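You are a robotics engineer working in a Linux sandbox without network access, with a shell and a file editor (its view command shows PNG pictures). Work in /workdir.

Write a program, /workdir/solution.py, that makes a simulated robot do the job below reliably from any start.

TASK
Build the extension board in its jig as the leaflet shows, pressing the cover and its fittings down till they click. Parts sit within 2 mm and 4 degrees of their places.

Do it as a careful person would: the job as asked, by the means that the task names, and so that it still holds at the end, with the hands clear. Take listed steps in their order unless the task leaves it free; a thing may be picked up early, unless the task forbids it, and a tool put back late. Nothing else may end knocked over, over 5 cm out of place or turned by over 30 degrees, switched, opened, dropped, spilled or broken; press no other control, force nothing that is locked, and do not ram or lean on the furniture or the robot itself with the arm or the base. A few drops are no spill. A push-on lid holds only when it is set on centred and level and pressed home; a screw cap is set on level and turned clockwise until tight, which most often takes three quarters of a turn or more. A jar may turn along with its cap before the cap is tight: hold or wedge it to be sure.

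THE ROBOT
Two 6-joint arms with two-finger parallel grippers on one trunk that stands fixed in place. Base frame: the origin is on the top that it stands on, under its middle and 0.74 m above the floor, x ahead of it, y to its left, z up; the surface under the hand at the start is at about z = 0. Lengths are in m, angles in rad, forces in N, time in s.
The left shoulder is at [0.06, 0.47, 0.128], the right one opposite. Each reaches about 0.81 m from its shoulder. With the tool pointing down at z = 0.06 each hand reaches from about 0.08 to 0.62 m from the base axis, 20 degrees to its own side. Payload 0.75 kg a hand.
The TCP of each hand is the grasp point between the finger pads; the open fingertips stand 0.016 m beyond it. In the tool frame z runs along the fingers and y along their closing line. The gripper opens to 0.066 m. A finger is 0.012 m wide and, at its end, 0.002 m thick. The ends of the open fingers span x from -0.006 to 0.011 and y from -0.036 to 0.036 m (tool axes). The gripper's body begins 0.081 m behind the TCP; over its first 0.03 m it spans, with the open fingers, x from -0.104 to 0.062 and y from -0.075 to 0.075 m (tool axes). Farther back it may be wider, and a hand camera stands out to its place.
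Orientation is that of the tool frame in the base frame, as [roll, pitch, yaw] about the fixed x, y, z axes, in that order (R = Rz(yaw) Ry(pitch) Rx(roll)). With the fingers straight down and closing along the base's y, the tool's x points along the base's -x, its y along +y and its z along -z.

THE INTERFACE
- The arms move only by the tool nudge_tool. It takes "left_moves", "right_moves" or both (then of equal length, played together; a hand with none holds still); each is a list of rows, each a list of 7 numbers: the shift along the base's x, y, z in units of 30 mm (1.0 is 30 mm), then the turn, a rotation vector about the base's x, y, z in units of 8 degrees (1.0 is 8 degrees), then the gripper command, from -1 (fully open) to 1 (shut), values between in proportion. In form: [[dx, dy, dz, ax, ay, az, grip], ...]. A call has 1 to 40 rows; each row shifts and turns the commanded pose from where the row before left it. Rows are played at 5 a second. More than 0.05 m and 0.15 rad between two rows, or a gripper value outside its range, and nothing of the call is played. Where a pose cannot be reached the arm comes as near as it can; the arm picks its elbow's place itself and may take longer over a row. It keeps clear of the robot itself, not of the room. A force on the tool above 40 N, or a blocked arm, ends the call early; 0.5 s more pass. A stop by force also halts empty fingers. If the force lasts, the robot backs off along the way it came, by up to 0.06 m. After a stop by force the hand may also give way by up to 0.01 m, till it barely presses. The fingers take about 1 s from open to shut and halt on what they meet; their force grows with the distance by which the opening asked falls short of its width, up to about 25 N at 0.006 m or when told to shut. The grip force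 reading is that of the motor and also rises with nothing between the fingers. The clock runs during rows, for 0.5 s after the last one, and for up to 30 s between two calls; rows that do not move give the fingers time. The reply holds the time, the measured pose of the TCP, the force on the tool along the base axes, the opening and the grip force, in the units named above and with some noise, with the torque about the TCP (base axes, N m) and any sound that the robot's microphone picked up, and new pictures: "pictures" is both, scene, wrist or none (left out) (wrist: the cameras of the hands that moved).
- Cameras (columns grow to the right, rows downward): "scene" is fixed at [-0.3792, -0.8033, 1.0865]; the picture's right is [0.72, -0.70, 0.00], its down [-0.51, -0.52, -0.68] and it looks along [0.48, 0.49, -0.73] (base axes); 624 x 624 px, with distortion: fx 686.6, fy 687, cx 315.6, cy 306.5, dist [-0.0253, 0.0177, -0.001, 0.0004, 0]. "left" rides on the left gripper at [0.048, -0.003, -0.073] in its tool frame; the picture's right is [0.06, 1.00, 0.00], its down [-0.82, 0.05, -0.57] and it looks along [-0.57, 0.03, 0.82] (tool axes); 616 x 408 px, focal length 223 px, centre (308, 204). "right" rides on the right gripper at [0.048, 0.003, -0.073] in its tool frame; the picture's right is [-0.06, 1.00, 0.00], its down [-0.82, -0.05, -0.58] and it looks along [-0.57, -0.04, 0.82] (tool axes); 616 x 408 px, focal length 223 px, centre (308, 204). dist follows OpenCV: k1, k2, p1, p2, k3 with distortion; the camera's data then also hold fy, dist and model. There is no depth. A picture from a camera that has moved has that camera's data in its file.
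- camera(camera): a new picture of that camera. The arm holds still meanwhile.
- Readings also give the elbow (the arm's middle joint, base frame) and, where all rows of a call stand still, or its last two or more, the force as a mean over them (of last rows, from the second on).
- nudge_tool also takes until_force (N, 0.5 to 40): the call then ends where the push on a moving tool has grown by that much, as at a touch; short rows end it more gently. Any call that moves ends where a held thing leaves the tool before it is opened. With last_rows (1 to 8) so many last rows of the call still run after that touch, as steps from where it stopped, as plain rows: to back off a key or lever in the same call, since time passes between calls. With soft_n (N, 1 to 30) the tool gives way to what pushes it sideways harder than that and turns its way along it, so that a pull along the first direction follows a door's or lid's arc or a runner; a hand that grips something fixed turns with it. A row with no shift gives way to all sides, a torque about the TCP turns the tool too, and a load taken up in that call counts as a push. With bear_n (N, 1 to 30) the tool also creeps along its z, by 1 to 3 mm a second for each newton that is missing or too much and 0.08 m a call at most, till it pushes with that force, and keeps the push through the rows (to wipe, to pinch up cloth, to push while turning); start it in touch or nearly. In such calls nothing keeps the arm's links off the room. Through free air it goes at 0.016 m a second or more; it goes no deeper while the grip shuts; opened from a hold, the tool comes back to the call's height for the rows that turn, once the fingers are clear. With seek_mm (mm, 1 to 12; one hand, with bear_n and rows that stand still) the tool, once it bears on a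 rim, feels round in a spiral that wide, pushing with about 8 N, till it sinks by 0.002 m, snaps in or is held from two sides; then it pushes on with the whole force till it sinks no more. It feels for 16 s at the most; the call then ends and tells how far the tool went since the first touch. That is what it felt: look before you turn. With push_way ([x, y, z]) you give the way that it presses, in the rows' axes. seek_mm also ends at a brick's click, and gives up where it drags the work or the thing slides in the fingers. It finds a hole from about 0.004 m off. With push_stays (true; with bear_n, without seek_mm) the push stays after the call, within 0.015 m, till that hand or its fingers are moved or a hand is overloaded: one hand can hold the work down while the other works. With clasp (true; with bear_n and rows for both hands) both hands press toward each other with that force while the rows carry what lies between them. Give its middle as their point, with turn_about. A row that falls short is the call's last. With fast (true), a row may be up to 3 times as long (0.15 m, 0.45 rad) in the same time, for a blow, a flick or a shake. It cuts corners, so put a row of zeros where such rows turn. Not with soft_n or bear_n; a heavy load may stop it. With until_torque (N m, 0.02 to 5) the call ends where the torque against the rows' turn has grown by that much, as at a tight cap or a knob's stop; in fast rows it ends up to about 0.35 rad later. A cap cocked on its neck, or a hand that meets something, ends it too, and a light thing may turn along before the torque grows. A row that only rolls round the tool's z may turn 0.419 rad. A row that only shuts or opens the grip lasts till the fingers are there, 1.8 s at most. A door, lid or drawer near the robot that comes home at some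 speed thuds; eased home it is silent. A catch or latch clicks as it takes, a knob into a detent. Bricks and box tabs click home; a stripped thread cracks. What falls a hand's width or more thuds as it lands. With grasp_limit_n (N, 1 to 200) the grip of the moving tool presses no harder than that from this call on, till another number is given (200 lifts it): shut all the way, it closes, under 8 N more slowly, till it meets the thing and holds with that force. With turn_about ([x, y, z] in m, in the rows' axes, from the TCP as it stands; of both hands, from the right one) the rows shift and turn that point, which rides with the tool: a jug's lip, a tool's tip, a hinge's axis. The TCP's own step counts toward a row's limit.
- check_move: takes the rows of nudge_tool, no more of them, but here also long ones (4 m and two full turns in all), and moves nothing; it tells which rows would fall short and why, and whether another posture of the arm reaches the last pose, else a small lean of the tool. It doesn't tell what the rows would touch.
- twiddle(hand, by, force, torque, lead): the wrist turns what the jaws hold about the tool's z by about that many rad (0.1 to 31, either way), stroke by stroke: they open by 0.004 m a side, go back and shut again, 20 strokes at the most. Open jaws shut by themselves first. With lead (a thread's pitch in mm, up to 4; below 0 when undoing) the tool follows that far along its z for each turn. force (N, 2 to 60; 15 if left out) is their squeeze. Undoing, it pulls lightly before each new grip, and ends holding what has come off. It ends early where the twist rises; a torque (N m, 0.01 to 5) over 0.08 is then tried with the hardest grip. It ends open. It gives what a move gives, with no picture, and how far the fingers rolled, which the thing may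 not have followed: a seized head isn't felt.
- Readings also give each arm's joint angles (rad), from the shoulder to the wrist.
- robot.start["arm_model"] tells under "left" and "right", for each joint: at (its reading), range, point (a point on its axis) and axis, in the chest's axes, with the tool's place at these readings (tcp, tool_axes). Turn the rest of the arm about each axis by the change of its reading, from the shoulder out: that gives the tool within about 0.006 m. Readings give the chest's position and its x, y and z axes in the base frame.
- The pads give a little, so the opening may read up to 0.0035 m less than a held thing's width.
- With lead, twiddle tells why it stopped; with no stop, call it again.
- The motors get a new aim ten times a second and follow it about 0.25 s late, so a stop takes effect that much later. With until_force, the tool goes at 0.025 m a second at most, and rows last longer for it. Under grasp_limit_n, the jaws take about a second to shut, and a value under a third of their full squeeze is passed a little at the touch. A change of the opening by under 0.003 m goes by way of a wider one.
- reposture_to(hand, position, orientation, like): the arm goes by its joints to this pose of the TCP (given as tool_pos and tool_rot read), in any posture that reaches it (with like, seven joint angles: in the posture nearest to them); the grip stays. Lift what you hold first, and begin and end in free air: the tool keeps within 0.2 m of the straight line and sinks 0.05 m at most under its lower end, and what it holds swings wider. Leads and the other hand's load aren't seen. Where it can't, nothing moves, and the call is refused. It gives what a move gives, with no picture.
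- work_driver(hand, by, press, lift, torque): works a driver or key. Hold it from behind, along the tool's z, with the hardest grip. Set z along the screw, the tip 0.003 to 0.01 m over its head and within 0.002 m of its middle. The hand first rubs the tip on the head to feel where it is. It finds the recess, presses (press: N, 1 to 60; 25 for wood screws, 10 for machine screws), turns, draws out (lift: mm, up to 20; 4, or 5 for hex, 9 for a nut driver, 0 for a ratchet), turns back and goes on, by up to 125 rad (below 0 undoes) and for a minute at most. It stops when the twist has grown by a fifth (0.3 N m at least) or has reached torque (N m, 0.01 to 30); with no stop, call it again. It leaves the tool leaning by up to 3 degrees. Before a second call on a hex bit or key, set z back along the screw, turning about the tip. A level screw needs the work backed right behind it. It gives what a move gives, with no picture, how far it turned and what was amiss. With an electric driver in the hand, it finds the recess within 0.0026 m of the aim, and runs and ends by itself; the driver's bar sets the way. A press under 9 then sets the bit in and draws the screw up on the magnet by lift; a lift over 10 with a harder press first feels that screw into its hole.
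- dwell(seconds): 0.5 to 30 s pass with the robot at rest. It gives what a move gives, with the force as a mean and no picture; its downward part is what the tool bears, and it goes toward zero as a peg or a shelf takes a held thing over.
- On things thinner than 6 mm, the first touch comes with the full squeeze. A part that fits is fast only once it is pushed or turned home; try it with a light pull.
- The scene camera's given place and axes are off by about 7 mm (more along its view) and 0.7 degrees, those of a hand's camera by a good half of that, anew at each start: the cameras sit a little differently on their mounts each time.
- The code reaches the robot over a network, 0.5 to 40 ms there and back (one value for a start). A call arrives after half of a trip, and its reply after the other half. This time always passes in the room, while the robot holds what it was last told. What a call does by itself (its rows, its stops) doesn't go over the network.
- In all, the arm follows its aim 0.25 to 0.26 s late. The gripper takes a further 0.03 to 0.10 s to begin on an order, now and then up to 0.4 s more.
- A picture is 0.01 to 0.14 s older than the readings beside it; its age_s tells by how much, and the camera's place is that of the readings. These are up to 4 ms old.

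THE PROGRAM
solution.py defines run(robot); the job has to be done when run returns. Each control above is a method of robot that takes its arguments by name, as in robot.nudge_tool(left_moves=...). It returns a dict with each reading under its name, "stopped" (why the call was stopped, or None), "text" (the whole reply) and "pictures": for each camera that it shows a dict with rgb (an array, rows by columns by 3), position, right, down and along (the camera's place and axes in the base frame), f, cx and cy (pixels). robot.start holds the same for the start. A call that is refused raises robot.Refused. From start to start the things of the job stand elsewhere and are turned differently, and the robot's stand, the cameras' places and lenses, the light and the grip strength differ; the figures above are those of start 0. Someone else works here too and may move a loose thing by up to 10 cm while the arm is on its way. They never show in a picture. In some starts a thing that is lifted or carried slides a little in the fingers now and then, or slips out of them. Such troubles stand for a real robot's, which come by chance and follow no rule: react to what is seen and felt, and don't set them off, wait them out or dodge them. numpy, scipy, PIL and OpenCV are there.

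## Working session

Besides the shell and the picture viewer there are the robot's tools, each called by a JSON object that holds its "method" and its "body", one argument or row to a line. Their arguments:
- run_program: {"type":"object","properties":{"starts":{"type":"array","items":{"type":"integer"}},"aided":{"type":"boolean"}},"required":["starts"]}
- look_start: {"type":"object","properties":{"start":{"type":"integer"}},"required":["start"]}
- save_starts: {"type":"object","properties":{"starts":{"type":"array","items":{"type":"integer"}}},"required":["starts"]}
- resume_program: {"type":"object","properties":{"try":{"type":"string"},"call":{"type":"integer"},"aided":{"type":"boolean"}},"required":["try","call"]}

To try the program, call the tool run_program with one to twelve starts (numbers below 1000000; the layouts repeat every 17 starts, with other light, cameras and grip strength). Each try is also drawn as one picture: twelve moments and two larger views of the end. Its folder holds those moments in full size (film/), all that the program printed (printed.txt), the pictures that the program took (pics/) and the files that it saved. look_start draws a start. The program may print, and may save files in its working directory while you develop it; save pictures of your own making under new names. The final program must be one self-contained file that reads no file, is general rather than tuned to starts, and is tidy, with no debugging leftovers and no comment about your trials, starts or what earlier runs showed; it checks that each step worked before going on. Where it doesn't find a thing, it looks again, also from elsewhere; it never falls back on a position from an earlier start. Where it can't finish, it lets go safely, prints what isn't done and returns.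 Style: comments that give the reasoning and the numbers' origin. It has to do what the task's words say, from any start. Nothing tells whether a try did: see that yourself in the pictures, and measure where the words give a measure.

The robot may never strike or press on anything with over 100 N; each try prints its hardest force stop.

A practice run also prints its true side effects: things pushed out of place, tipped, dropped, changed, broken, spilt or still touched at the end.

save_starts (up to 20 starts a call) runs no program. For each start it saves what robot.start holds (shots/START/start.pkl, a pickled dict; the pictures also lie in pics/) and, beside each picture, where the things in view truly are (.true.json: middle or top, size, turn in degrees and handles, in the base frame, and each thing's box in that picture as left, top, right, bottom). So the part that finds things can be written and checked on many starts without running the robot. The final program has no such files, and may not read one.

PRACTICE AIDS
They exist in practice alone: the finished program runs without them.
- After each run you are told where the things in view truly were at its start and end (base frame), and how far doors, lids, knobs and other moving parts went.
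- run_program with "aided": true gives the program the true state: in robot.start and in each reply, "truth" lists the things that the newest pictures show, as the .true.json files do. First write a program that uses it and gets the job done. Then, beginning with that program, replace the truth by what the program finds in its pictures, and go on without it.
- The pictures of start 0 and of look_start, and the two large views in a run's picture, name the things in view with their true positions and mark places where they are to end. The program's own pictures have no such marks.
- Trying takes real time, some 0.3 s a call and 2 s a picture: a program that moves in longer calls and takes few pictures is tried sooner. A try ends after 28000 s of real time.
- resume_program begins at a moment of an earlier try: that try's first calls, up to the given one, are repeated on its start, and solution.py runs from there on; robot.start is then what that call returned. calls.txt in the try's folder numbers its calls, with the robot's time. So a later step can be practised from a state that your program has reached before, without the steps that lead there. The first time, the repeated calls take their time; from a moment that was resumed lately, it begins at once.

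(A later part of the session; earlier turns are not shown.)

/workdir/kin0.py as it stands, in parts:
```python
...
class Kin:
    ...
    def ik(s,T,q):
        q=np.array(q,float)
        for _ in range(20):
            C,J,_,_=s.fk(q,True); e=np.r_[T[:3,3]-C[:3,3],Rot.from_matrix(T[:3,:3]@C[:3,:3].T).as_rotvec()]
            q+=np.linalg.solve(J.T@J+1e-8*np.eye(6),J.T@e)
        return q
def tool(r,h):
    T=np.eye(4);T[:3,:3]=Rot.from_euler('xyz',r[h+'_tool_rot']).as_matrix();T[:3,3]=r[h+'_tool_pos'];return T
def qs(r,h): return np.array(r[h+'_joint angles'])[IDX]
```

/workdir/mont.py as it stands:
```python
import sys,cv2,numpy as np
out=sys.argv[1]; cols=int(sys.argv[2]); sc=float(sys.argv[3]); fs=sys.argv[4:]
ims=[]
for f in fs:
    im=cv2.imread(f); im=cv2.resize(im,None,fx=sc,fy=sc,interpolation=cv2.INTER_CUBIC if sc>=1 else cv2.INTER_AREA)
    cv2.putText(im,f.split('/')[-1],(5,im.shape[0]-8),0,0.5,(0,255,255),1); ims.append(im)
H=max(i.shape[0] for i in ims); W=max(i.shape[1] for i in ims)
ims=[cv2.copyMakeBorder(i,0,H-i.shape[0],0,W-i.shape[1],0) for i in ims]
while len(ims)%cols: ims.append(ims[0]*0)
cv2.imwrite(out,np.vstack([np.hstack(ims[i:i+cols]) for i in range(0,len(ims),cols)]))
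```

```bash
cd /workdir; python3 -c "import matplotlib" ; python3 -c "
from kin0 import *
import pickle
np.set_printoptions(precision=1,suppress=True,linewidth=220,formatter={'float':lambda x:'%6.1f'%x})
for run,h in [('004_start5','left'),('004_start5','right')]:
  st=pickle.load(open(f'runs/{run}/start.pkl','rb'));L=pickle.load(open(f'runs/{run}/log.pkl','rb'))
  K=Kin(st,h); q0=None
  for i,(n,k,r,C) in enumerate(L):
    q=qs(r,h); M=tool(r,h); qm=K.ik(M,q); qc=K.ik(C[h],q)
    if q0 is None: q0=qc; print(q0*1e3)
    if h=='left' or i<62: print('%3d %6.1f'%(i,(qc-q0)[0]*1e3),(q-q0)*1e3,(qm-q0)*1e3, np.array(r.get(h+'_mean force',r[h+'_contact_force'])), r[h+'_torque'])
"
```

```text
[1069.7  448.4 1299.6   -0.4 1394.4 -502.0]
  0    0.0 [  -4.7   24.6  -25.6   23.4   40.6   -2.0] [  -5.6   26.0  -27.0   23.8   42.5   -3.6] [   5.2  -10.5    0.2] [0.07, 0.08, 0.11]
  1   -0.0 [  -4.7   24.6  -23.6   23.4   40.6   -2.0] [  -5.7   25.6  -26.7   23.8   42.6   -3.7] [   5.0  -10.1    0.1] [0.02, 0.07, 0.12]
  2    3.0 [  -4.7   24.6  -23.6   23.4   40.6   -2.0] [  -6.1   24.2  -24.9   24.7   40.4   -4.3] [   4.3   -8.0   -0.1] [0.08, 0.09, 0.09]
  3    6.0 [  -4.7   22.6  -23.6   31.4   38.6   -2.0] [  -5.1   23.6  -23.8   31.2   38.7   -2.4] [   3.9   -6.7   -0.2] [0.08, -0.02, -0.02]
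  4    9.0 [  -4.7   22.6  -23.6   31.4   38.6   -2.0] [  -4.2   23.5  -24.0   31.2   39.1   -3.4] [   4.1   -6.1   -0.0] [0.05, -0.02, -0.09]
  5   12.0 [  -3.7   22.6  -23.6   38.4   45.6   -2.0] [  -3.7   23.7  -24.3   37.4   44.7   -1.7] [   0.4    0.7   -1.6] [-0.06, -0.1, -0.06]
  6   15.0 [   2.3   22.6  -23.6   38.4   43.6   -1.0] [   1.4   22.2  -22.6   38.3   42.8   -2.8] [   1.3   -1.6   -0.2] [0.07, -0.01, -0.14]
  7   18.0 [   5.3   22.6  -23.6   38.4   50.6    1.0] [   5.7   23.1  -24.4   39.6   50.0    0.6] [  -1.8    4.4   -2.2] [-0.05, -0.01, -0.09]
  8   21.0 [   7.3   22.6  -32.6   45.4   57.6    6.0] [   6.7   23.7  -33.1   45.7   57.5    6.0] [  -3.2    7.0   -1.5] [-0.07, 0.03, -0.04]
  9   24.0 [  10.3   22.6  -32.6   45.4   55.6    8.0] [  11.2   22.8  -32.4   45.0   54.9    7.5] [  -2.4    4.1   -0.1] [0.06, 0.11, -0.1]
 10   27.0 [  12.3   26.6  -37.6   51.4   61.6    8.0] [  11.2   27.8  -38.1   51.6   62.5    7.9] [  -4.2    8.7   -1.5] [-0.05, -0.11, -0.06]
 11   30.0 [  16.3   27.6  -37.6   52.4   62.6   10.0] [  16.7   28.1  -38.7   51.2   63.5   10.5] [  -3.5    8.1   -1.5] [-0.04, -0.09, -0.11]
 12   33.0 [  17.3   29.6  -41.6   59.4   66.6   19.0] [  18.2   30.8  -40.6   59.7   66.5   18.0] [  -4.0    9.1   -1.8] [-0.05, -0.04, -0.07]
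 13   36.0 [  21.3   31.6  -41.6   59.4   66.6   22.0] [  21.0   31.0  -41.3   59.9   66.8   20.9] [  -3.2    7.4   -0.3] [0.03, -0.02, -0.14]
 14   39.0 [  24.3   34.6  -46.6   66.4   71.6   24.0] [  23.7   34.1  -45.2   65.8   71.6   23.0] [  -3.8    9.2   -1.6] [-0.04, -0.06, -0.07]
 15   42.0 [  30.3   38.6  -49.6   66.4   76.6   29.0] [  29.7   40.3  -52.9   66.0   79.4   27.6] [  -3.9    9.0   -1.7] [-0.06, -0.04, -0.11]
 16   45.0 [  33.3   41.6  -55.6   66.4   78.6   31.0] [  33.1   42.7  -56.2   65.3   79.7   31.1] [  -3.7    8.6   -1.0] [-0.03, 0.0, -0.12]
 17   42.0 [  33.3   41.6  -55.6   66.4   80.6   31.0] [  32.8   42.1  -55.8   66.2   80.4   30.7] [  -4.5    8.8   -1.7] [-0.09, 0.0, -0.02]
 18   39.0 [  33.3   41.6  -56.6   66.4   80.6   31.0] [  32.7   42.6  -56.7   66.2   80.7   30.6] [  -3.8    6.9   -1.1] [-0.11, -0.07, 0.05]
 19   36.0 [  28.3   41.6  -56.6   66.4   80.6   29.0] [  28.9   43.9  -58.8   66.1   81.7   28.9] [  -2.6    4.2   -0.5] [0.08, 0.05, 0.13]
 20   33.0 [  28.3   41.6  -53.6   58.4   68.6   29.0] [  28.3   43.0  -54.4   57.6   68.3   28.5] [   2.4   -5.5    1.2] [0.05, 0.11, 0.05]
 21   30.0 [  24.3   41.6  -53.6   58.4   68.6   27.0] [  23.3   43.0  -53.3   57.9   68.7   26.6] [   0.3   -2.0   -0.6] [-0.09, 0.0, 0.08]
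 22   27.0 [  19.3   41.6  -53.6   58.4   68.6   24.0] [  19.2   43.0  -54.2   57.7   69.9   22.6] [   0.6   -2.5   -0.6] [-0.08, 0.01, 0.13]
 23   24.0 [  19.3   41.6  -49.6   47.4   62.6   19.0] [  19.5   42.6  -50.3   49.3   62.6   16.6] [   3.7   -8.6    1.0] [0.07, 0.08, 0.13]
 24   21.0 [  16.3   41.6  -46.6   47.4   61.6   13.0] [  16.0   41.2  -46.4   47.2   61.5   13.3] [   3.8   -8.7    0.5] [0.03, 0.07, 0.12]
 25   18.0 [  10.3   41.6  -46.6   47.4   61.6   10.0] [  11.5   41.7  -47.2   47.0   62.0    8.9] [   2.8   -5.9   -0.5] [-0.07, -0.01, 0.11]
 26   15.0 [   9.3   38.6  -35.6   40.4   48.6    8.0] [   9.5   39.8  -38.4   40.8   49.6    7.2] [   4.5   -9.9    0.2] [0.11, 0.0, 0.1]
 27   12.0 [   3.3   34.6  -34.6   40.4   47.6    3.0] [   5.0   34.4  -32.5   39.7   46.7    2.7] [   4.6   -9.8   -0.1] [-0.02, -0.08, 0.12]
 28    9.0 [   3.3   31.6  -28.6   33.4   43.6    1.0] [   3.9   32.1  -30.7   33.0   44.7    2.6] [   4.2   -9.1   -0.6] [-0.05, -0.09, 0.12]
 29    6.0 [   0.3   29.6  -28.6   33.4   45.6    1.0] [   1.0   31.0  -29.5   34.1   46.5   -0.3] [   2.2   -5.2   -1.7] [-0.04, -0.08, 0.12]
 30    3.0 [   0.3   26.6  -25.6   28.4   38.6   -1.0] [  -0.8   27.1  -24.8   27.5   38.8   -1.4] [   4.1   -9.2   -0.4] [-0.02, 0.03, 0.09]
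 31   -0.0 [  -6.7   26.6  -25.6   26.4   38.6   -2.0] [  -6.3   26.6  -25.4   27.5   39.9   -2.9] [   3.0   -6.0   -1.1] [-0.12, 0.03, 0.12]
 32   -3.0 [  -6.7   20.6  -21.6   19.4   34.6   -9.0] [  -6.8   22.5  -22.6   20.2   35.3   -9.5] [   4.2   -9.0   -0.3] [-0.06, -0.07, 0.08]
 33   -6.0 [ -11.7   20.6  -20.6   19.4   34.6  -11.0] [ -11.9   21.9  -22.3   20.1   35.6  -11.6] [   4.3   -9.5   -0.2] [0.05, -0.04, 0.1]
 34   -9.0 [ -17.7   14.6  -13.6   19.4   29.6  -15.0] [ -16.9   12.5  -11.5   19.9   28.4  -14.6] [   5.4  -10.2    0.5] [0.08, 0.01, 0.08]
 35  -12.0 [ -17.7   10.6   -9.6   14.4   24.6  -22.0] [ -17.9   10.5   -9.6   13.5   25.3  -21.7] [   5.4   -9.6   -0.3] [-0.04, -0.06, 0.02]
 36  -15.0 [ -22.7   10.6   -7.6   14.4   26.6  -23.0] [ -22.8   10.7  -10.6   13.4   26.1  -24.6] [   3.3   -7.0   -0.9] [-0.01, -0.1, 0.1]
 37  -18.0 [ -22.7    5.6   -7.6    7.4   22.6  -25.0] [ -23.7    6.9   -9.4    8.3   23.4  -24.8] [   5.1  -10.2    0.3] [0.04, 0.11, 0.08]
 38  -21.0 [ -25.7    5.6   -6.6    7.4   22.6  -27.0] [ -26.7    6.6   -8.8    8.3   23.2  -25.8] [   2.9   -6.7   -1.2] [-0.11, 0.04, 0.15]
 39  -24.0 [ -29.7    0.6   -0.6    2.4   13.6  -36.0] [ -29.5    0.4   -2.4    2.3   14.9  -34.7] [   5.1   -9.9    0.1] [0.0, 0.1, 0.12]
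 40  -27.0 [ -32.7   -1.4   -0.6    2.4   13.6  -39.0] [ -33.3   -1.7    0.1    2.8   13.7  -38.6] [   4.9   -9.9    0.1] [0.02, 0.03, 0.1]
 41  -30.0 [ -36.7   -8.4    7.4   -2.6    5.6  -41.0] [ -37.2   -7.6    6.6   -2.1    5.6  -41.6] [   5.2   -9.7    0.1] [-0.05, 0.04, 0.06]
 42  -33.0 [ -39.7   -8.4    7.4   -2.6    5.6  -43.0] [ -40.5   -8.4    7.6   -3.2    4.8  -41.8] [   4.9   -8.3   -0.3] [-0.07, 0.04, 0.09]
 43  -36.0 [ -44.7   -8.4    7.4   -2.6    6.6  -48.0] [ -45.2   -8.5    6.3   -2.4    9.0  -48.6] [   3.7   -7.6   -1.2] [-0.09, -0.01, 0.13]
 44  -39.0 [ -46.7  -15.4   12.4  -11.6    3.6  -55.0] [ -45.9  -15.8   13.7  -12.9    2.4  -54.5] [   4.6   -8.8   -0.4] [-0.08, 0.01, 0.04]
 45  -42.0 [ -48.7  -15.4   12.4  -11.6    3.6  -55.0] [ -49.2  -15.5   11.9  -11.2    5.0  -56.1] [   2.3   -5.1   -1.7] [-0.06, 0.01, 0.09]
 46  -45.0 [ -50.7  -19.4   16.4  -16.6   -1.4  -55.0] [ -51.6  -19.9   16.2  -16.8   -3.2  -55.4] [   5.2   -9.9    0.2] [0.04, 0.07, 0.15]
 47  -42.0 [ -50.7  -20.4   18.4  -16.6   -1.4  -55.0] [ -51.9  -19.4   15.9  -16.2   -0.5  -55.9] [   3.4   -5.4   -1.1] [-0.02, -0.08, 0.02]
 48  -39.0 [ -50.7  -20.4   18.4  -16.6   -3.4  -55.0] [ -51.6  -20.7   17.5  -16.8   -3.6  -55.5] [   5.1   -7.5    0.5] [0.07, 0.0, -0.08]
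 49  -36.0 [ -50.7  -20.4   18.4   -8.6    6.6  -55.0] [ -51.1  -21.3   18.1   -8.6    6.2  -54.4] [  -0.3    1.4   -2.5] [-0.03, -0.09, -0.03]
 50  -33.0 [ -46.7  -20.4   16.4   -8.6    6.6  -55.0] [ -47.3  -21.3   16.7   -7.5    5.8  -54.8] [  -2.0    4.4   -2.7] [0.0, -0.05, -0.1]
 51  -30.0 [ -43.7  -20.4   16.4   -8.6    5.6  -50.0] [ -43.5  -19.7   14.2   -7.5    6.8  -51.0] [   0.2    0.8   -1.0] [0.07, -0.03, -0.11]
 52  -27.0 [ -43.7  -20.4   14.4    0.4   10.6  -50.0] [ -42.5  -19.9   12.1    0.9   13.0  -49.4] [  -3.0    6.3   -1.9] [-0.03, -0.08, -0.04]
 53  -24.0 [ -38.7  -20.4    9.4    0.4   13.6  -46.0] [ -38.4  -21.0    9.6    0.3   14.0  -47.3] [  -3.6    7.6   -1.8] [-0.06, -0.06, -0.12]
 54  -21.0 [ -34.7  -20.4    7.4    0.4   13.6  -43.0] [ -34.1  -21.4    9.4    0.3   14.5  -43.0] [  -2.0    4.7   -0.8] [0.1, -0.02, -0.11]
 55  -18.0 [ -31.7  -17.4    4.4    9.4   20.6  -36.0] [ -32.4  -17.0    3.7    8.2   20.4  -37.5] [  -3.2    6.9   -1.4] [0.06, 0.02, -0.07]
 56  -15.0 [ -25.7  -13.4    0.4    9.4   24.6  -34.0] [ -27.5  -13.6    0.4   10.1   24.9  -33.8] [  -3.1    6.8   -1.0] [-0.04, -0.02, -0.1]
 57  -12.0 [ -24.7  -13.4    0.4    9.4   24.6  -32.0] [ -24.7  -13.8    1.1    8.4   23.4  -32.8] [  -2.6    5.3   -0.5] [0.05, 0.0, -0.1]
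 58   -9.0 [ -22.7  -10.4   -2.6   16.4   27.6  -27.0] [ -24.1   -9.4   -3.2   16.3   27.8  -27.4] [  -4.0    7.8   -1.1] [0.05, 0.05, -0.09]
 59   -6.0 [ -17.7  -10.4   -2.6   16.4   26.6  -23.0] [ -18.8  -10.5   -2.2   16.5   25.6  -25.2] [  -2.5    4.9   -0.3] [0.03, 0.01, -0.12]
 60   -3.0 [ -17.7   -5.4   -4.6   23.4   29.6  -23.0] [ -18.7   -5.5   -4.9   23.4   29.6  -24.1] [  -4.3    8.0   -1.7] [-0.01, -0.07, -0.04]
 61    0.0 [ -13.7   -1.4   -7.6   23.4   34.6  -20.0] [ -13.4   -1.5   -9.0   22.2   35.7  -20.5] [  -4.1    8.0   -1.6] [-0.06, -0.07, -0.1]
 62   30.0 [  19.3   24.6  -34.6   49.4   57.6   13.0] [  19.5   25.2  -33.1   49.7   57.5   13.2] [  -4.8    9.3   -1.5] [-0.03, -0.06, -0.1]
 63   30.0 [  19.3   26.6  -35.6   51.4   59.6   13.0] [  19.3   26.9  -36.1   51.5   59.6   14.9] [  -3.6    6.6   -0.2] [0.07, 0.02, -0.12]
 64   30.0 [  19.3   26.6  -35.6   51.4   59.6   13.0] [  19.0   26.0  -34.5   52.5   57.3   14.3] [  -2.5    5.0   -0.1] [0.11, -0.01, -0.11]
 65    0.0 [  -6.7   26.6  -32.6   26.4   47.6   -4.0] [  -7.7   25.8  -31.8   27.3   47.2   -6.1] [   4.9   -9.4    0.2] [0.02, 0.13, 0.08]
 66    0.0 [  -6.7   26.6  -32.6   26.4   47.6   -4.0] [  -7.5   25.1  -30.7   25.6   45.9   -5.6] [   4.8   -9.0    0.5] [0.06, 0.07, 0.12]
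 67    0.0 [  -6.7   24.6  -30.6   26.4   47.6   -4.0] [  -7.7   24.4  -29.9   25.6   45.8   -5.8] [   4.4   -8.8    0.5] [0.07, 0.08, 0.1]
 68  -30.0 [ -38.7   -8.4    6.4    0.4    6.6  -39.0] [ -38.8   -7.0    4.5    0.5    8.6  -40.7] [   6.3   -9.1    1.1] [-0.02, 0.1, 0.14]
 69  -30.0 [ -38.7   -8.4    7.4    0.4    5.6  -41.0] [ -38.9   -7.1    5.5    0.5    7.8  -40.8] [   5.8  -10.1    0.5] [0.02, 0.08, 0.09]
 70  -30.0 [ -38.7   -8.4    9.4    0.4    5.6  -41.0] [ -39.1   -7.8    6.2    0.5    7.7  -41.0] [   5.5   -9.4    0.5] [0.02, 0.09, 0.11]
 71    0.0 [ -11.7   -3.4   -6.6   24.4   29.6  -23.0] [ -12.4   -4.1   -4.8   25.2   29.0  -23.0] [  -4.3    9.0   -1.7] [-0.01, -0.09, -0.12]
 72   -0.0 [ -11.7   -3.4   -6.6   26.4   31.6  -23.0] [ -12.7   -3.0   -6.6   26.9   30.7  -23.6] [  -4.4    8.0   -1.3] [-0.03, -0.1, -0.07]
 73   -0.0 [ -11.7   -3.4   -6.6   26.4   31.6  -23.0] [ -12.8   -2.5   -7.4   26.9   31.0  -23.7] [  -4.0    7.7   -1.2] [-0.01, -0.05, -0.13]
 74   20.0 [   9.3   19.6  -30.6   42.4   55.6    1.0] [   7.8   19.4  -30.0   42.0   54.8    0.5] [  -5.0    8.0   -1.6] [0.01, -0.05, -0.14]
 75   20.0 [   9.3   20.6  -30.6   42.4   55.6    3.0] [   8.6   21.1  -32.7   41.1   57.5    3.5] [  -3.8    8.0   -1.4] [-0.08, -0.05, -0.13]
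 76   20.0 [   9.3   20.6  -32.6   42.4   55.6    3.0] [   8.3   20.0  -31.4   42.1   55.4    3.0] [  -3.2    7.0   -1.3] [-0.04, -0.08, -0.11]
 77    0.0 [  -4.7   20.6  -30.6   26.4   41.6   -6.0] [  -6.3   21.5  -31.7   26.3   42.9   -6.7] [   3.0   -6.4    0.8] [0.06, 0.1, 0.11]
 78    0.0 [  -6.7   20.6  -27.6   24.4   40.6   -6.0] [  -6.8   21.5  -30.1   26.3   41.3   -7.3] [   3.6   -7.9    1.2] [0.03, 0.05, 0.1]
 79   -0.0 [  -6.7   19.6  -27.6   24.4   38.6   -6.0] [  -6.9   21.2  -29.6   26.3   41.1   -7.4] [   3.9   -7.9    0.7] [0.03, 0.11, 0.13]
 80  -20.0 [ -25.7    5.6   -4.6    9.4   17.6  -29.0] [ -26.3    5.1   -5.7    8.0   18.0  -29.4] [   5.2   -9.3   -0.5] [0.0, 0.07, 0.11]
 81  -20.0 [ -25.7    5.6   -4.6    7.4   20.6  -30.0] [ -26.4    5.6   -6.5    6.4   20.9  -29.1] [   3.0   -5.9   -1.4] [-0.08, 0.02, 0.1]
 82  -20.0 [ -25.7    3.6   -4.6    7.4   20.6  -30.0] [ -26.4    5.4   -7.0    6.4   21.5  -29.1] [   2.3   -5.2   -1.4] [-0.05, 0.02, 0.11]
 83    0.0 [ -11.7    3.6  -14.6   23.4   40.6  -22.0] [ -12.1    4.4  -15.8   22.4   40.2  -20.1] [  -4.2    7.6   -1.2] [-0.04, -0.12, -0.08]
 84   -0.0 [ -11.7    3.6  -16.6   23.4   40.6  -20.0] [ -11.9    3.6  -15.5   23.5   39.0  -20.0] [  -3.9    7.2   -1.9] [-0.06, -0.06, -0.14]
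 85   -0.0 [ -11.7    3.6  -16.6   23.4   40.6  -20.0] [ -11.8    4.3  -17.0   23.5   39.8  -20.0] [  -3.6    7.6   -1.7] [-0.06, -0.07, -0.13]
 86   10.0 [  -3.7    7.6  -20.6   31.4   45.6   -6.0] [  -2.4    8.1  -22.0   29.9   46.2   -6.3] [  -4.1    8.8   -2.0] [-0.03, -0.11, -0.16]
 87   10.0 [  -1.7    7.6  -20.6   31.4   45.6   -6.0] [  -2.0    8.6  -22.7   29.9   46.5   -5.9] [  -4.7    8.9   -1.5] [-0.04, -0.08, -0.12]
 88   10.0 [  -1.7    7.6  -21.6   31.4   45.6   -6.0] [  -2.2    7.9  -21.9   30.9   44.7   -6.3] [  -4.2    8.2   -1.3] [-0.04, -0.09, -0.1]
 89   -0.0 [  -6.7    7.6  -21.6   28.4   45.6   -9.0] [  -7.9    8.7  -23.6   28.9   47.0  -10.6] [  -1.3    1.2   -0.2] [0.06, 0.07, 0.04]
 90   -0.0 [  -6.7    7.6  -21.6   24.4   45.6   -9.0] [  -7.5    8.0  -21.6   24.4   45.3   -8.6] [  -0.9    1.2    0.1] [0.03, 0.07, 0.01]
 91   -0.0 [  -6.7    7.6  -21.6   24.4   45.6   -9.0] [  -7.6    8.2  -21.9   24.4   45.5   -8.8] [  -0.7    0.8    0.1] [0.01, 0.08, 0.05]
 92  -10.0 [ -17.7    7.6  -20.6   16.4   34.6  -15.0] [ -17.4    8.5  -20.9   17.4   36.0  -14.7] [   3.5   -7.4    0.5] [-0.03, 0.01, 0.12]
 93  -10.0 [ -17.7    7.6  -20.6   16.4   34.6  -15.0] [ -17.5    8.1  -20.4   17.4   35.8  -14.8] [   3.0   -6.3    0.6] [-0.01, 0.05, 0.13]
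 94  -10.0 [ -17.7    7.6  -20.6   16.4   34.6  -15.0] [ -17.7    7.5  -19.3   17.4   35.4  -15.1] [   3.0   -6.2    0.7] [-0.03, 0.04, 0.12]
 95    0.0 [ -15.7    7.6  -20.6   23.4   34.6  -15.0] [ -15.6    8.8  -21.4   23.3   36.0  -15.8] [   1.8   -2.2   -0.2] [0.08, -0.05, 0.01]
 96    0.0 [ -15.7    7.6  -20.6   24.4   34.6  -15.0] [ -15.3    8.9  -21.6   23.3   36.0  -15.6] [   2.1   -3.0    0.6] [0.05, -0.02, 0.06]
 97    0.0 [ -15.7    7.6  -18.6   24.4   34.6  -15.0] [ -15.5    9.1  -21.9   24.2   36.6  -15.9] [   1.8   -2.9    0.6] [0.05, -0.04, 0.05]
 98   60.0 [  52.3   57.6  -65.6   82.4   90.6   46.0] [  52.1   58.4  -67.0   83.7   91.1   45.8] [  -4.5    8.1   -1.0] [0.01, -0.08, -0.1]
 99   60.0 [  52.3   59.6  -69.6   84.4   92.6   48.0] [  52.7   59.0  -68.1   83.8   91.4   47.4] [  -4.2    9.2   -1.6] [-0.07, -0.07, -0.12]
100   60.0 [  52.3   59.6  -69.6   84.4   92.6   48.0] [  52.7   59.9  -69.5   83.8   91.9   47.4] [  -4.1    8.8   -1.3] [-0.04, -0.07, -0.14]
101    0.0 [  -8.7   27.6  -32.6   26.4   45.6   -1.0] [  -9.2   28.0  -32.3   27.5   45.4   -0.7] [   6.3   -9.5   -0.2] [0.01, 0.11, 0.17]
102   -0.0 [  -8.7   24.6  -27.6   26.4   40.6   -6.0] [  -9.0   24.8  -26.4   26.6   40.2   -5.5] [   5.7  -10.7    0.1] [0.05, 0.06, 0.1]
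103   -0.0 [  -8.7   24.6  -27.6   26.4   40.6   -6.0] [  -8.9   24.2  -25.9   26.6   40.2   -5.4] [   5.4   -9.9    0.0] [0.06, 0.07, 0.12]
104  -60.0 [ -71.7  -33.4   25.4  -29.6  -10.4  -70.0] [ -70.4  -31.9   24.9  -30.7  -10.2  -70.7] [   6.2   -8.8    0.1] [-0.02, 0.16, 0.11]
105  -60.0 [ -71.7  -33.4   26.4  -30.6  -10.4  -70.0] [ -70.6  -32.4   26.1  -30.7  -10.9  -70.9] [   6.2   -8.9    0.5] [0.05, 0.1, 0.1]
106  -60.0 [ -71.7  -33.4   26.4  -30.6  -12.4  -72.0] [ -70.7  -32.8   26.4  -30.6  -10.8  -72.1] [   5.5   -8.6    0.7] [-0.01, 0.1, 0.14]
107   -0.0 [  -6.7   -6.4   -2.6   21.4   29.6  -16.0] [  -7.1   -6.1   -4.4   20.8   30.2  -15.0] [  -4.8    8.1   -2.1] [-0.01, -0.08, -0.13]
108    0.0 [  -6.7   -5.4   -6.6   21.4   31.6  -13.0] [  -6.8   -4.4   -7.2   20.9   31.1  -11.7] [  -4.6    8.5   -1.6] [-0.1, -0.06, -0.11]
109    0.0 [  -6.7   -5.4   -6.6   21.4   31.6  -13.0] [  -7.5   -5.0   -6.4   21.9   29.4  -12.6] [  -4.4    8.0   -1.8] [-0.03, -0.08, -0.1]
[ 616.1 -141.9 2101.4    0.5 1182.7  615.2]
  0    0.0 [   1.9  -15.1    1.6    6.5    7.3   -4.2] [   0.5  -15.8    1.2    6.3    8.0   -5.4] [  -0.2    1.1    2.5] [-0.15, 0.08, -0.06]
  1    0.0 [  -0.1  -15.1    1.6    6.5    7.3   -4.2] [   1.0  -15.6    1.7    5.4    7.9   -4.6] [  -0.4    1.0    2.8] [-0.11, 0.07, -0.03]
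  2    3.0 [  -0.1  -15.1    1.6    6.5    7.3   -4.2] [   0.1  -14.6    1.7    6.7    8.5   -5.9] [  -0.6    0.2    2.2] [-0.1, 0.0, 0.03]
  3    6.0 [  -0.1  -13.1    3.6    6.5    7.3   -2.2] [  -0.7  -14.4    3.7    6.7    6.4   -2.8] [   0.0   -0.8    2.1] [-0.1, 0.07, 0.11]
  4    9.0 [  -0.1  -13.1    3.6   11.5    7.3    2.8] [   1.3  -13.9    4.3   11.2    5.9    3.8] [  -0.2   -1.4    2.1] [-0.1, 0.06, 0.09]
  5   12.0 [   1.9   -3.1    3.6   18.5   14.3    4.8] [   0.6   -4.6    3.2   19.0   14.6    4.3] [  -3.0   -2.9   -1.4] [0.01, -0.1, 0.01]
  6   15.0 [   4.9   -3.1    1.6   18.5   14.3    5.8] [   4.4   -4.1    2.4   19.0   14.9    6.0] [  -2.8   -3.4   -0.6] [-0.01, -0.06, 0.09]
  7   18.0 [  10.9   -1.1    1.6   18.5   14.3   11.8] [   9.9   -0.0    0.2   19.5   15.1   11.3] [  -3.5   -3.8   -1.3] [0.0, -0.07, 0.09]
  8   21.0 [  10.9    5.9   -7.4   25.5   25.3   11.8] [  10.4    5.8   -7.2   25.8   24.7   11.6] [  -3.4   -3.6   -1.6] [-0.03, -0.06, 0.08]
  9   24.0 [  15.9    7.9   -8.4   25.5   25.3   14.8] [  14.4    7.1   -7.1   25.9   23.3   15.5] [  -3.3   -4.0   -0.8] [-0.02, -0.06, 0.09]
 10   27.0 [  17.9    8.9   -8.4   30.5   25.3   18.8] [  18.6    7.7   -8.7   29.7   25.4   18.5] [  -3.0   -3.0   -1.9] [0.0, -0.16, 0.06]
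 11   30.0 [  22.9   12.9  -14.4   34.5   32.3   25.8] [  22.6   12.0  -13.2   33.5   31.5   26.1] [  -3.6   -4.1   -1.6] [0.09, -0.04, 0.05]
 12   33.0 [  27.9   14.9  -15.4   34.5   32.3   30.8] [  28.9   14.4  -16.1   33.6   33.2   33.5] [  -3.9   -4.2   -1.4] [0.09, 0.03, 0.04]
 13   36.0 [  27.9   15.9  -19.4   37.5   33.3   32.8] [  28.8   14.6  -17.7   36.8   33.5   33.3] [  -3.5   -3.4   -1.3] [-0.04, -0.02, 0.07]
 14   39.0 [  27.9   19.9  -22.4   43.5   40.3   32.8] [  29.1   19.8  -21.6   42.7   39.2   33.6] [  -3.8   -4.5   -1.7] [0.01, -0.12, 0.02]
 15   42.0 [  31.9   22.9  -24.4   43.5   40.3   35.8] [  32.3   22.7  -24.3   44.1   40.5   36.3] [  -2.8   -3.4   -1.2] [-0.07, -0.03, 0.12]
 16   45.0 [  34.9   28.9  -29.4   48.5   47.3   37.8] [  34.7   28.7  -30.1   49.1   48.0   36.1] [  -3.3   -4.0   -1.4] [0.03, -0.11, 0.08]
 17   42.0 [  34.9   28.9  -31.4   44.5   42.3   40.8] [  35.4   29.3  -32.4   45.6   43.4   41.9] [  -1.5   -2.0   -0.7] [-0.03, 0.1, 0.06]
 18   39.0 [  34.9   28.9  -31.4   44.5   42.3   40.8] [  35.4   29.3  -32.4   45.6   43.4   41.9] [   0.6    0.5    0.2] [-0.03, 0.1, -0.08]
 19   36.0 [  34.9   28.9  -31.4   41.5   37.3   37.8] [  35.9   28.7  -31.4   41.1   36.2   38.9] [   2.9    2.7    1.2] [-0.02, 0.1, -0.11]
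 20   33.0 [  34.9   28.9  -31.4   41.5   37.3   32.8] [  36.1   29.4  -31.8   40.7   37.4   34.2] [   3.1    3.4   -0.2] [0.05, 0.0, -0.09]
 21   30.0 [  31.9   26.9  -28.4   37.5   35.3   26.8] [  31.3   25.5  -27.7   37.9   34.3   28.4] [   4.3    4.7    0.4] [0.01, 0.11, -0.11]
 22   27.0 [  27.9   24.9  -26.4   37.5   33.3   23.8] [  28.3   24.4  -25.7   37.8   33.6   25.4] [   4.5    4.5    0.4] [-0.05, 0.15, -0.14]
 23   24.0 [  24.9   22.9  -22.4   36.5   32.3   18.8] [  23.9   21.8  -22.6   35.6   31.0   17.7] [   4.5    4.5    0.6] [-0.04, 0.12, -0.05]
 24   21.0 [  22.9   19.9  -21.4   23.5   30.3   18.8] [  23.7   20.9  -21.6   23.2   30.7   18.8] [   5.0    3.9    0.4] [0.01, 0.13, 0.0]
 25   18.0 [  22.9   19.9  -21.4   23.5   30.3   18.8] [  23.6   20.5  -21.1   23.2   30.6   18.7] [   4.5    4.2    0.2] [0.0, 0.1, -0.04]
 26   15.0 [  18.9   10.9  -12.4   20.5   18.3   12.8] [  18.3   10.6  -12.1   20.8   18.4   12.3] [   4.3    5.1    0.7] [-0.05, 0.14, -0.08]
 27   12.0 [  15.9   10.9  -12.4   18.5   18.3   11.8] [  15.2   11.2  -11.7   20.7   17.4    9.2] [   4.0    4.1    0.4] [0.0, 0.1, -0.11]
 28    9.0 [   8.9    5.9   -7.4   16.5   14.3    4.8] [   8.1    6.0   -6.9   18.1   14.7    3.0] [   4.6    4.7    0.4] [-0.02, 0.1, -0.05]
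 29    6.0 [   4.9    5.9   -7.4   16.5   14.3    0.8] [   4.6    5.3   -5.8   18.0   14.4   -0.5] [   4.1    4.6    0.1] [0.0, 0.15, -0.07]
 30    3.0 [   3.9    3.9   -3.4   15.5   11.3   -2.2] [   2.8    3.6   -3.3   14.9    9.6   -2.2] [   4.3    4.7    0.3] [-0.03, 0.11, -0.12]
 31   -0.0 [  -2.1    0.9   -1.4   11.5    7.3   -8.2] [  -1.8   -0.3    0.7   12.4    6.2   -8.0] [   4.6    4.3    0.4] [-0.04, 0.14, -0.11]
 32   -3.0 [  -2.1   -3.1    3.6    1.5    6.3   -8.2] [  -2.4   -3.9    4.2    1.7    4.8   -7.6] [   5.4    3.8    0.3] [0.0, 0.13, 0.06]
 33   -6.0 [  -2.1   -3.1    3.6    1.5    6.3   -8.2] [  -2.4   -4.4    4.6    1.7    4.8   -7.7] [   4.8    4.4    0.4] [-0.02, 0.09, -0.11]
 34   -9.0 [  -7.1  -13.1   12.6   -0.5   -6.7  -13.2] [  -7.1  -12.7   12.7    0.1   -6.1  -14.7] [   4.4    4.2    0.5] [-0.03, 0.14, -0.1]
 35  -12.0 [ -12.1  -13.1   12.6   -0.5   -6.7  -20.2] [ -13.7  -14.2   13.5    0.2   -5.5  -21.4] [   4.5    4.2   -0.3] [0.02, 0.09, -0.15]
 36  -15.0 [ -16.1  -15.1   13.6  -10.5   -7.7  -22.2] [ -16.1  -16.0   13.7  -11.7   -7.3  -22.3] [   4.2    3.9    0.1] [0.02, 0.11, 0.01]
 37  -18.0 [ -16.1  -19.1   19.6  -12.5   -9.7  -22.2] [ -16.1  -18.7   18.6  -11.7   -9.5  -22.2] [   5.0    4.0    0.2] [0.0, 0.12, -0.07]
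 38  -21.0 [ -19.1  -20.1   20.6  -12.5  -13.7  -25.2] [ -19.1  -22.4   21.8  -13.5  -15.1  -24.5] [   4.3    4.5    0.5] [-0.02, 0.14, -0.11]
 39  -24.0 [ -24.1  -26.1   24.6  -14.5  -16.7  -30.2] [ -23.9  -26.5   25.3  -15.2  -17.2  -30.7] [   4.4    4.3    0.2] [-0.02, 0.09, -0.11]
 40  -27.0 [ -26.1  -27.1   26.6  -14.5  -16.7  -34.2] [ -25.7  -27.9   25.8  -15.1  -16.2  -32.4] [   3.5    4.5   -0.1] [0.01, 0.09, -0.11]
 41  -30.0 [ -33.1  -29.1   27.6  -16.5  -20.7  -41.2] [ -32.7  -29.6   28.3  -15.9  -20.1  -40.2] [   4.8    4.6    0.8] [-0.04, 0.13, -0.11]
 42  -33.0 [ -33.1  -36.1   33.6  -24.5  -21.7  -41.2] [ -33.6  -34.9   32.7  -25.4  -22.1  -41.3] [   5.1    3.8    0.6] [-0.04, 0.11, -0.05]
 43  -36.0 [ -37.1  -38.1   34.6  -24.5  -25.7  -43.2] [ -36.3  -38.7   35.7  -25.8  -25.7  -43.7] [   4.7    4.2   -0.2] [0.02, 0.1, -0.09]
 44  -39.0 [ -42.1  -45.1   40.6  -26.5  -30.7  -50.2] [ -41.2  -44.7   40.8  -25.8  -30.7  -48.7] [   4.0    3.9    0.7] [-0.02, 0.13, -0.1]
 45  -42.0 [ -42.1  -46.1   45.6  -35.5  -37.7  -51.2] [ -42.6  -46.6   45.1  -34.9  -37.4  -51.2] [   4.9    3.7    0.5] [-0.03, 0.12, -0.01]
 46  -45.0 [ -45.1  -48.1   45.6  -35.5  -37.7  -51.2] [ -45.1  -47.3   44.8  -34.9  -36.3  -50.8] [   3.5    3.4   -0.0] [0.05, 0.07, -0.13]
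 47  -42.0 [ -45.1  -48.1   45.6  -35.5  -37.7  -51.2] [ -45.5  -47.5   45.0  -34.9  -36.4  -51.1] [   3.3    2.8   -0.5] [0.08, -0.02, -0.05]
 48  -39.0 [ -45.1  -48.1   45.6  -28.5  -37.7  -50.2] [ -45.2  -48.9   46.3  -29.9  -38.0  -48.9] [   3.5    1.8    0.3] [0.03, -0.01, -0.05]
 49  -36.0 [ -45.1  -48.1   45.6  -30.5  -37.7  -50.2] [ -46.0  -48.9   46.4  -29.9  -38.0  -49.7] [   2.5    0.1   -0.0] [0.07, -0.02, 0.06]
 50  -33.0 [ -42.1  -48.1   45.6  -24.5  -28.7  -44.2] [ -42.8  -49.7   46.4  -24.9  -29.6  -43.7] [  -1.8   -1.8   -0.6] [-0.14, 0.06, -0.01]
 51  -30.0 [ -40.1  -48.1   45.6  -24.5  -28.7  -43.2] [ -41.0  -49.5   45.9  -24.8  -29.3  -43.8] [  -0.8   -1.6   -0.5] [-0.09, 0.03, 0.09]
 52  -27.0 [ -37.1  -43.1   40.6  -19.5  -21.7  -36.2] [ -37.0  -43.4   41.4  -20.4  -23.9  -36.6] [  -3.6   -3.5   -1.5] [0.11, -0.04, 0.08]
 53  -24.0 [ -33.1  -43.1   40.6  -21.5  -21.7  -32.2] [ -33.9  -42.9   39.4  -20.5  -22.4  -33.6] [  -3.0   -4.0   -1.9] [0.09, -0.04, 0.04]
 54  -21.0 [ -33.1  -41.1   38.6  -16.5  -21.7  -32.2] [ -33.4  -42.1   39.9  -15.2  -22.1  -33.1] [  -3.3   -3.6   -0.7] [-0.04, -0.01, 0.12]
 55  -18.0 [ -26.1  -34.1   33.6  -16.5  -14.7  -23.2] [ -26.2  -34.1   33.1  -15.9  -14.5  -23.7] [  -3.6   -3.8   -1.9] [0.08, -0.04, 0.07]
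 56  -15.0 [ -26.1  -33.1   31.6  -10.5  -13.7  -23.2] [ -25.9  -33.4   30.6  -12.0  -12.6  -22.9] [  -4.1   -4.1   -1.6] [0.01, -0.09, 0.09]
 57  -12.0 [ -23.1  -31.1   29.6  -10.5  -13.7  -20.2] [ -22.8  -31.2   30.1  -10.6  -14.1  -20.3] [  -3.5   -4.0   -1.2] [-0.02, -0.03, 0.12]
 58   -9.0 [ -21.1  -24.1   24.6   -3.5   -6.7  -18.2] [ -20.1  -23.5   23.9   -3.7   -6.5  -17.1] [  -4.0   -3.9   -1.8] [-0.03, -0.12, 0.05]
 59   -6.0 [ -17.1  -22.1   22.6   -3.5   -4.7  -15.2] [ -16.5  -23.2   22.2   -3.8   -5.0  -14.4] [  -3.9   -3.7   -2.3] [0.03, -0.13, 0.08]
 60   -3.0 [ -12.1  -20.1   20.6    1.5   -4.7  -11.2] [ -12.4  -19.5   21.5    2.0   -5.7  -11.6] [  -4.2   -3.7   -1.2] [-0.08, -0.01, 0.09]
 61   -0.0 [  -9.1  -20.1   19.6    2.5   -4.7   -8.2] [  -9.3  -20.9   20.1    2.5   -5.7   -8.6] [  -3.6   -4.0   -1.7] [0.04, -0.12, 0.11]Traceback (most recent call last):
  File "<string>", line 1, in <module>
    import matplotlib
ModuleNotFoundError: No module named 'matplotlib'
```

```bash
cd /workdir; df -h . | tail -1; cat > dev.py <<'EOF'
"""Development helpers: logging proxy."""
import pickle, time, copy, numpy as np
class Logged:
    def __init__(s,robot):
        s._r=robot; s.Refused=robot.Refused; s.start=robot.start; s.log=[('start',{},s._slim(robot.start),None)]; s.note=None
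    def _slim(s,r):
        r=dict(r)
        if r.get('pictures'):
            import cv2
            r['pictures']={c:{**{a:b for a,b in p.items() if a!='rgb'},'png':cv2.imencode('.png',np.ascontiguousarray(p['rgb']))[1]} for c,p in r['pictures'].items()}
        return r
    def __getattr__(s,n):
        def f(**k):
            try: r=getattr(s._r,n)(**k)
            except s.Refused as e:
                s.log.append((n,k,{'refused':str(e)},None)); raise
            s.log.append((n,copy.deepcopy(k),s._slim(r),copy.deepcopy(s.note() if callable(s.note) else s.note))); return r
        return f
    def save(s): pickle.dump(s.log,open('log.pkl','wb'))
def load(run):
    import cv2
    L=pickle.load(open(f'/workdir/runs/{run}/log.pkl','rb'))
    class P(dict):
        def __missing__(s,k):
            if k=='rgb': return cv2.imdecode(s['png'],1)
            raise KeyError(k)
    for n,k,r,_ in L:
        if r.get('pictures'): r['pictures']={c:P(p) for c,p in r['pictures'].items()}
    return L
EOF
cat > solution.py <<'EOF'
import numpy as np, pickle, os, sys, time
sys.path.insert(0,'/workdir')
from kin0 import *
from dev import Logged
def run(robot):
    robot=Logged(robot)
    H=['left','right']; K={h:Kin(robot.start,h) for h in H}
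    def P(p,yaw,tilt=0,roll=0):
        T=np.eye(4);T[:3,:3]=(Rot.from_euler('ZYX',[yaw,tilt,roll],degrees=True)*Rot.from_euler('xyz',[np.pi,0,np.pi])).as_matrix();T[:3,3]=p;return T
    def go(h,T,pic=True):
        sg=-1 if h=='left' else 1
        a=np.arctan2(T[1,3]-0.47*(-sg),T[0,3]-.06); yaw=np.arctan2(-T[1,0],-T[0,0])
        q6=(sg*(a-yaw)+np.pi)%(2*np.pi)-np.pi
        like=[sg*a,0.3,0,1.3,0,1.4,q6]
        robot.note=T
        try:
            r=robot.reposture_to(hand=h,position=list(T[:3,3]),orientation=list(Rot.from_matrix(T[:3,:3]).as_euler('xyz')),like=like)
        except robot.Refused as e:
            print('refused',T[:3,3],e); return
        M=tool(r,h)
        print(h,len(robot.log),r['time'],T[:3,3].round(3),np.round((M-T)[:3,3]*1e3,1),np.round(Rot.from_matrix(M[:3,:3]@T[:3,:3].T).as_rotvec()*1e3),r[h+'_joint angles'],r['stopped'],[l for l in r['text'].split('\n') if not l.startswith(('right','chest','left','time'))])
        if pic: robot.nudge_tool(**{h+'_moves':[[0]*6+[-1]]*2},pictures='wrist')
    def view(h,p,yaw,z,tilt=0,ang=15):
        # target seen 'ang' degrees off the tool axis
        R=P([0,0,0],yaw,tilt)[:3,:3]; d=R@np.array([-np.sin(np.radians(ang)),0,np.cos(np.radians(ang))])
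        c=np.array([0.048,0,-0.073]); cz=z+(R@c)[2]
        cam=np.array(p)-d*((p[2]-cz)/d[2])
        go(h,P(cam-R@c,yaw,tilt))
    try:
        go('right',P([0.3,-0.35,0.2],0),False)
        # leaflet
        for y in [0.1,0.02]:
            for x,z in [(0.47,0.13),(0.51,0.19)]:
                go('left',P([x,y,z],0,-15))
        for y in (0.07,0,): 
            for yaw in (0,-90,90): view('left',[0.31,y,0.01],yaw,0.06)
        view('left',[0.31,0.1,0.01],180,0.06); view('left',[0.31,0.1,0.01],0,0.06)
        view('left',[0.425,0.02,0.028],0,0.07);view('left',[0.425,0.02,0.028],-90,0.07)
        for yaw in (0,-90,90): view('left',[0.336,0.40,0.012],yaw,0.055)
        for yaw in (0,-90): view('left',[0.326,0.20,0.012],yaw,0.055)
        view('left',[0.331,0.30,0.012],0,0.15,15,5)
        view('left',[0.336,0.40,0.012],-90,0.06,-30,25)
        view('left',[0.336,0.40,0.012],0,0.06,-30,25)
        for p in ([0.519,0.222,0.01],[0.524,0.336,0.01],[0.199,0.234,0.01],[0.207,0.136,0.01]):
            for yaw,tilt in ((-90,0),(-90,-35),(30,-35)) if p[0]<.4 else ((60,0),(45,-35),(90,-25)):
                view('left',p,yaw,0.05,tilt,22)
        go('left',P([0.3,0.35,0.2],0),False)
        for y in [-0.1,-0.17]:
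            for x,z in [(0.48,0.13),(0.52,0.19)]:
                go('right',P([x,y,z],0,-15))
        for yaw in (0,-90,90): view('right',[0.43,-0.17,0.028],yaw,0.07)
        view('right',[0.43,-0.17,0.028],0,0.07,-30,22)
        for yaw in (0,-90,90): view('right',[0.30,-0.15,0.01],yaw,0.06)
        for yaw,tilt in ((0,0),(90,0),(0,-35),(45,-35)): view('right',[0.434,-0.278,0.01],yaw,0.055,tilt,22)
        for yaw,tilt in ((0,0),(90,0),(0,-35)): view('right',[0.363,-0.375,0.015],yaw,0.06,tilt,12)
        for yaw,tilt in ((0,0),(90,0),(30,-25)): view('right',[0.134,-0.29,0.01],yaw,0.06,tilt,12)
        for yaw,tilt in ((-90,0),(-90,-30),(0,0)): view('right',[0.421,-0.517,0.01],yaw,0.06,tilt,12)
    finally:
        robot.save()
EOF

```

```text
/dev/vda        252G  1.5G   80G   2% /
```

{"method": "run_program", "body": {
  "starts": [5],
  "aided": true
}}

```text
start 5: the program ran to its end; ended at 174 s after 116 calls; force stops 0; side effects: none; picture: runs/005_start5/film.png
truly, at the start (base frame, m): white lower shell middle [0.331, 0.301, 0.011], turned -93.0 degrees; red contact strip middle [0.134, -0.303, 0.012], turned 90.0 degrees; green contact strip middle [0.363, -0.375, 0.017], turned -90.0 degrees; black contact strip middle [0.421, -0.517, 0.012], turned 180.0 degrees; terminal block middle [0.519, 0.222, 0.01], turned -2.0 degrees; blue cover middle [0.429, -0.075, 0.014], turned 86.0 degrees; socket insert middle [0.545, -0.38, 0.01], turned 5.0 degrees; socket insert middle [0.434, -0.278, 0.01], turned -86.0 degrees; socket insert middle [0.451, -0.381, 0.01], turned 62.0 degrees; socket insert middle [0.506, -0.564, 0.01], turned -86.0 degrees; switch module middle [0.199, 0.234, 0.011], turned -130.0 degrees; fuse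 holder middle [0.207, 0.136, 0.011], turned -52.0 degrees; pilot lens middle [0.524, 0.336, 0.01], turned -61.0 degrees; leaflet middle [0.601, -0.04, 0.133], turned -87.0 degrees; strip stand middle [0.33, -0.375, 0.006], turned -90.0 degrees; small parts stand middle [0.405, 0.295, 0.007], turned -90.0 degrees
truly, at the end (base frame, m): white lower shell middle [0.331, 0.301, 0.011], turned -93.0 degrees; red contact strip middle [0.134, -0.303, 0.012], turned 90.0 degrees; green contact strip middle [0.363, -0.375, 0.017], turned -90.0 degrees; black contact strip middle [0.421, -0.517, 0.012], turned 180.0 degrees; terminal block middle [0.519, 0.222, 0.01], turned -2.0 degrees; blue cover middle [0.433, -0.072, 0.014], turned 85.0 degrees; socket insert middle [0.545, -0.38, 0.01], turned 5.0 degrees; socket insert middle [0.435, -0.278, 0.01], turned -89.0 degrees; socket insert middle [0.451, -0.381, 0.01], turned 62.0 degrees; socket insert middle [0.506, -0.564, 0.01], turned -86.0 degrees; switch module middle [0.199, 0.234, 0.011], turned -130.0 degrees; fuse holder middle [0.206, 0.136, 0.011], turned -52.0 degrees; pilot lens middle [0.524, 0.336, 0.01], turned -61.0 degrees; strip stand middle [0.33, -0.375, 0.006], turned -90.0 degrees; small parts stand middle [0.405, 0.295, 0.007], turned -90.0 degrees
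.] [0.654, 0.553, 0.0, 1.339, -0.003, 1.276, 0.653] None []
right 80 118.0 [ 0.43  -0.187  0.07 ] [ -3.4  -0.9 -15.1] [-20.  29.   9.] [0.654, 0.48, 0.0, 1.475, 0.003, 1.222, 2.217] None []
right 82 121.9 [ 0.43  -0.153  0.07 ] [-1.7 -5.9 -8.8] [-16.  20. -10.] [0.702, 0.529, 0.0, 1.367, 0.0, 1.269, -0.859] None []
right 84 125.1 [ 0.404 -0.17   0.07 ] [  0.2  -4.7 -13.3] [-24.  25.  -6.] [0.88, 0.284, 0.0, 1.878, -0.593, 0.757, 1.272] None []
right 86 127.4 [ 0.315 -0.15   0.06 ] [-0.7 -5.8 -6.5] [-18.   9. -11.] [0.892, 0.298, 0.0, 1.773, -0.003, 1.089, 0.904] None []
right 88 130.2 [ 0.3   -0.165  0.06 ] [ -0.2  -4.1 -10.2] [-25.  19.  -0.] [0.897, 0.255, 0.0, 1.854, 0.0, 1.061, 2.468] None []
right 90 134.1 [ 0.3   -0.135  0.06 ] [-1.1 -5.5 -7.1] [-17.  16. -11.] [0.942, 0.309, 0.0, 1.759, 0.002, 1.098, -0.62] None []
right 92 136.6 [ 0.434 -0.278  0.055] [-6.1 -1.7 -6.8] [-10.  18.  11.] [0.476, 0.337, 0.0, 1.733, 0.0, 1.093, 0.466] None []
right 94 139.4 [ 0.434 -0.278  0.055] [-4.1 -1.5 -6.6] [-10.  18.  -3.] [0.476, 0.34, 0.0, 1.726, -0.002, 1.094, -1.091] None []
right 96 142.9 [ 0.396 -0.278  0.055] [-0.6 -3.7 -8.9] [-15.  19.  -8.] [0.707, 0.073, 0.0, 2.276, -0.895, 0.501, 1.449] None []
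right 98 146.5 [ 0.407 -0.305  0.055] [-3.3  1.1 -8.1] [-7. 22.  5.] [0.312, 0.033, 0.0, 2.328, 0.838, 0.363, -1.208] None []
right 100 149.2 [ 0.386 -0.375  0.06 ] [-5.7  0.4 -5.2] [-4. 14.  7.] [0.29, 0.094, 0.0, 2.065, 0.002, 0.997, 0.279] None []
right 102 152.0 [ 0.363 -0.352  0.06 ] [-1.  -2.7 -7.4] [ -7.  21. -14.] [0.363, 0.072, 0.0, 2.103, 0.002, 0.988, -1.196] None []
right 104 155.4 [ 0.361 -0.375  0.06 ] [-1.5 -2.2 -5.2] [-5. 17. -5.] [0.466, -0.195, 0.0, 2.559, -0.846, 0.353, 1.211] None []
right 106 158.0 [ 0.156 -0.29   0.06 ] [-0.9 -6.2 -5.6] [-28.   7.  -5.] [1.077, -0.323, 0.0, 2.525, -0.009, 0.967, 1.086] None []
right 108 160.7 [ 0.134 -0.268  0.06 ] [-0.4 -6.6 -3.8] [-19.  11. -15.] [1.208, -0.293, 0.0, 2.492, 0.003, 0.963, -0.351] None []
right 110 163.6 [ 0.136 -0.289  0.06 ] [ 0.9 -1.9 -2.5] [-13.   5.  -6.] [1.539, -0.539, 0.0, 2.74, -0.525, 0.787, 1.367] None []
right 112 167.2 [ 0.421 -0.539  0.06 ] [-6.3  2.9 -5.9] [ 2. 18.  5.] [-0.183, 0.173, 0.0, 1.957, -0.002, 1.03, 1.382] None []
right 114 169.5 [ 0.421 -0.515  0.06 ] [-0.9 -0.4 -2.6] [ 9. 11. -3.] [0.147, 0.22, 0.0, 1.981, -0.572, 1.108, 2.021] None []
right 116 172.7 [ 0.443 -0.517  0.06 ] [-5.8  3.  -6.5] [-1. 22.  0.] [-0.115, 0.23, 0.0, 1.876, -0.003, 1.059, -0.115] None []
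```

```bash
cd /workdir; ls runs/005_start5/pics/*.png | wc -l; grep -c refused runs/005_start5/printed.txt; F=($(ls runs/005_start5/pics/*.png | tail -n +4)); python3 mont.py v/a.png 3 1 ${F[@]:0:12}; python3 mont.py v/b.png 3 1 ${F[@]:12:12}; python3 mont.py v/c.png 3 1 ${F[@]:24:12};python3 mont.py v/d.png 3 1 ${F[@]:36:12}; python3 mont.py v/e.png 3 1 ${F[@]:48:12}
```

```text
59
2
```

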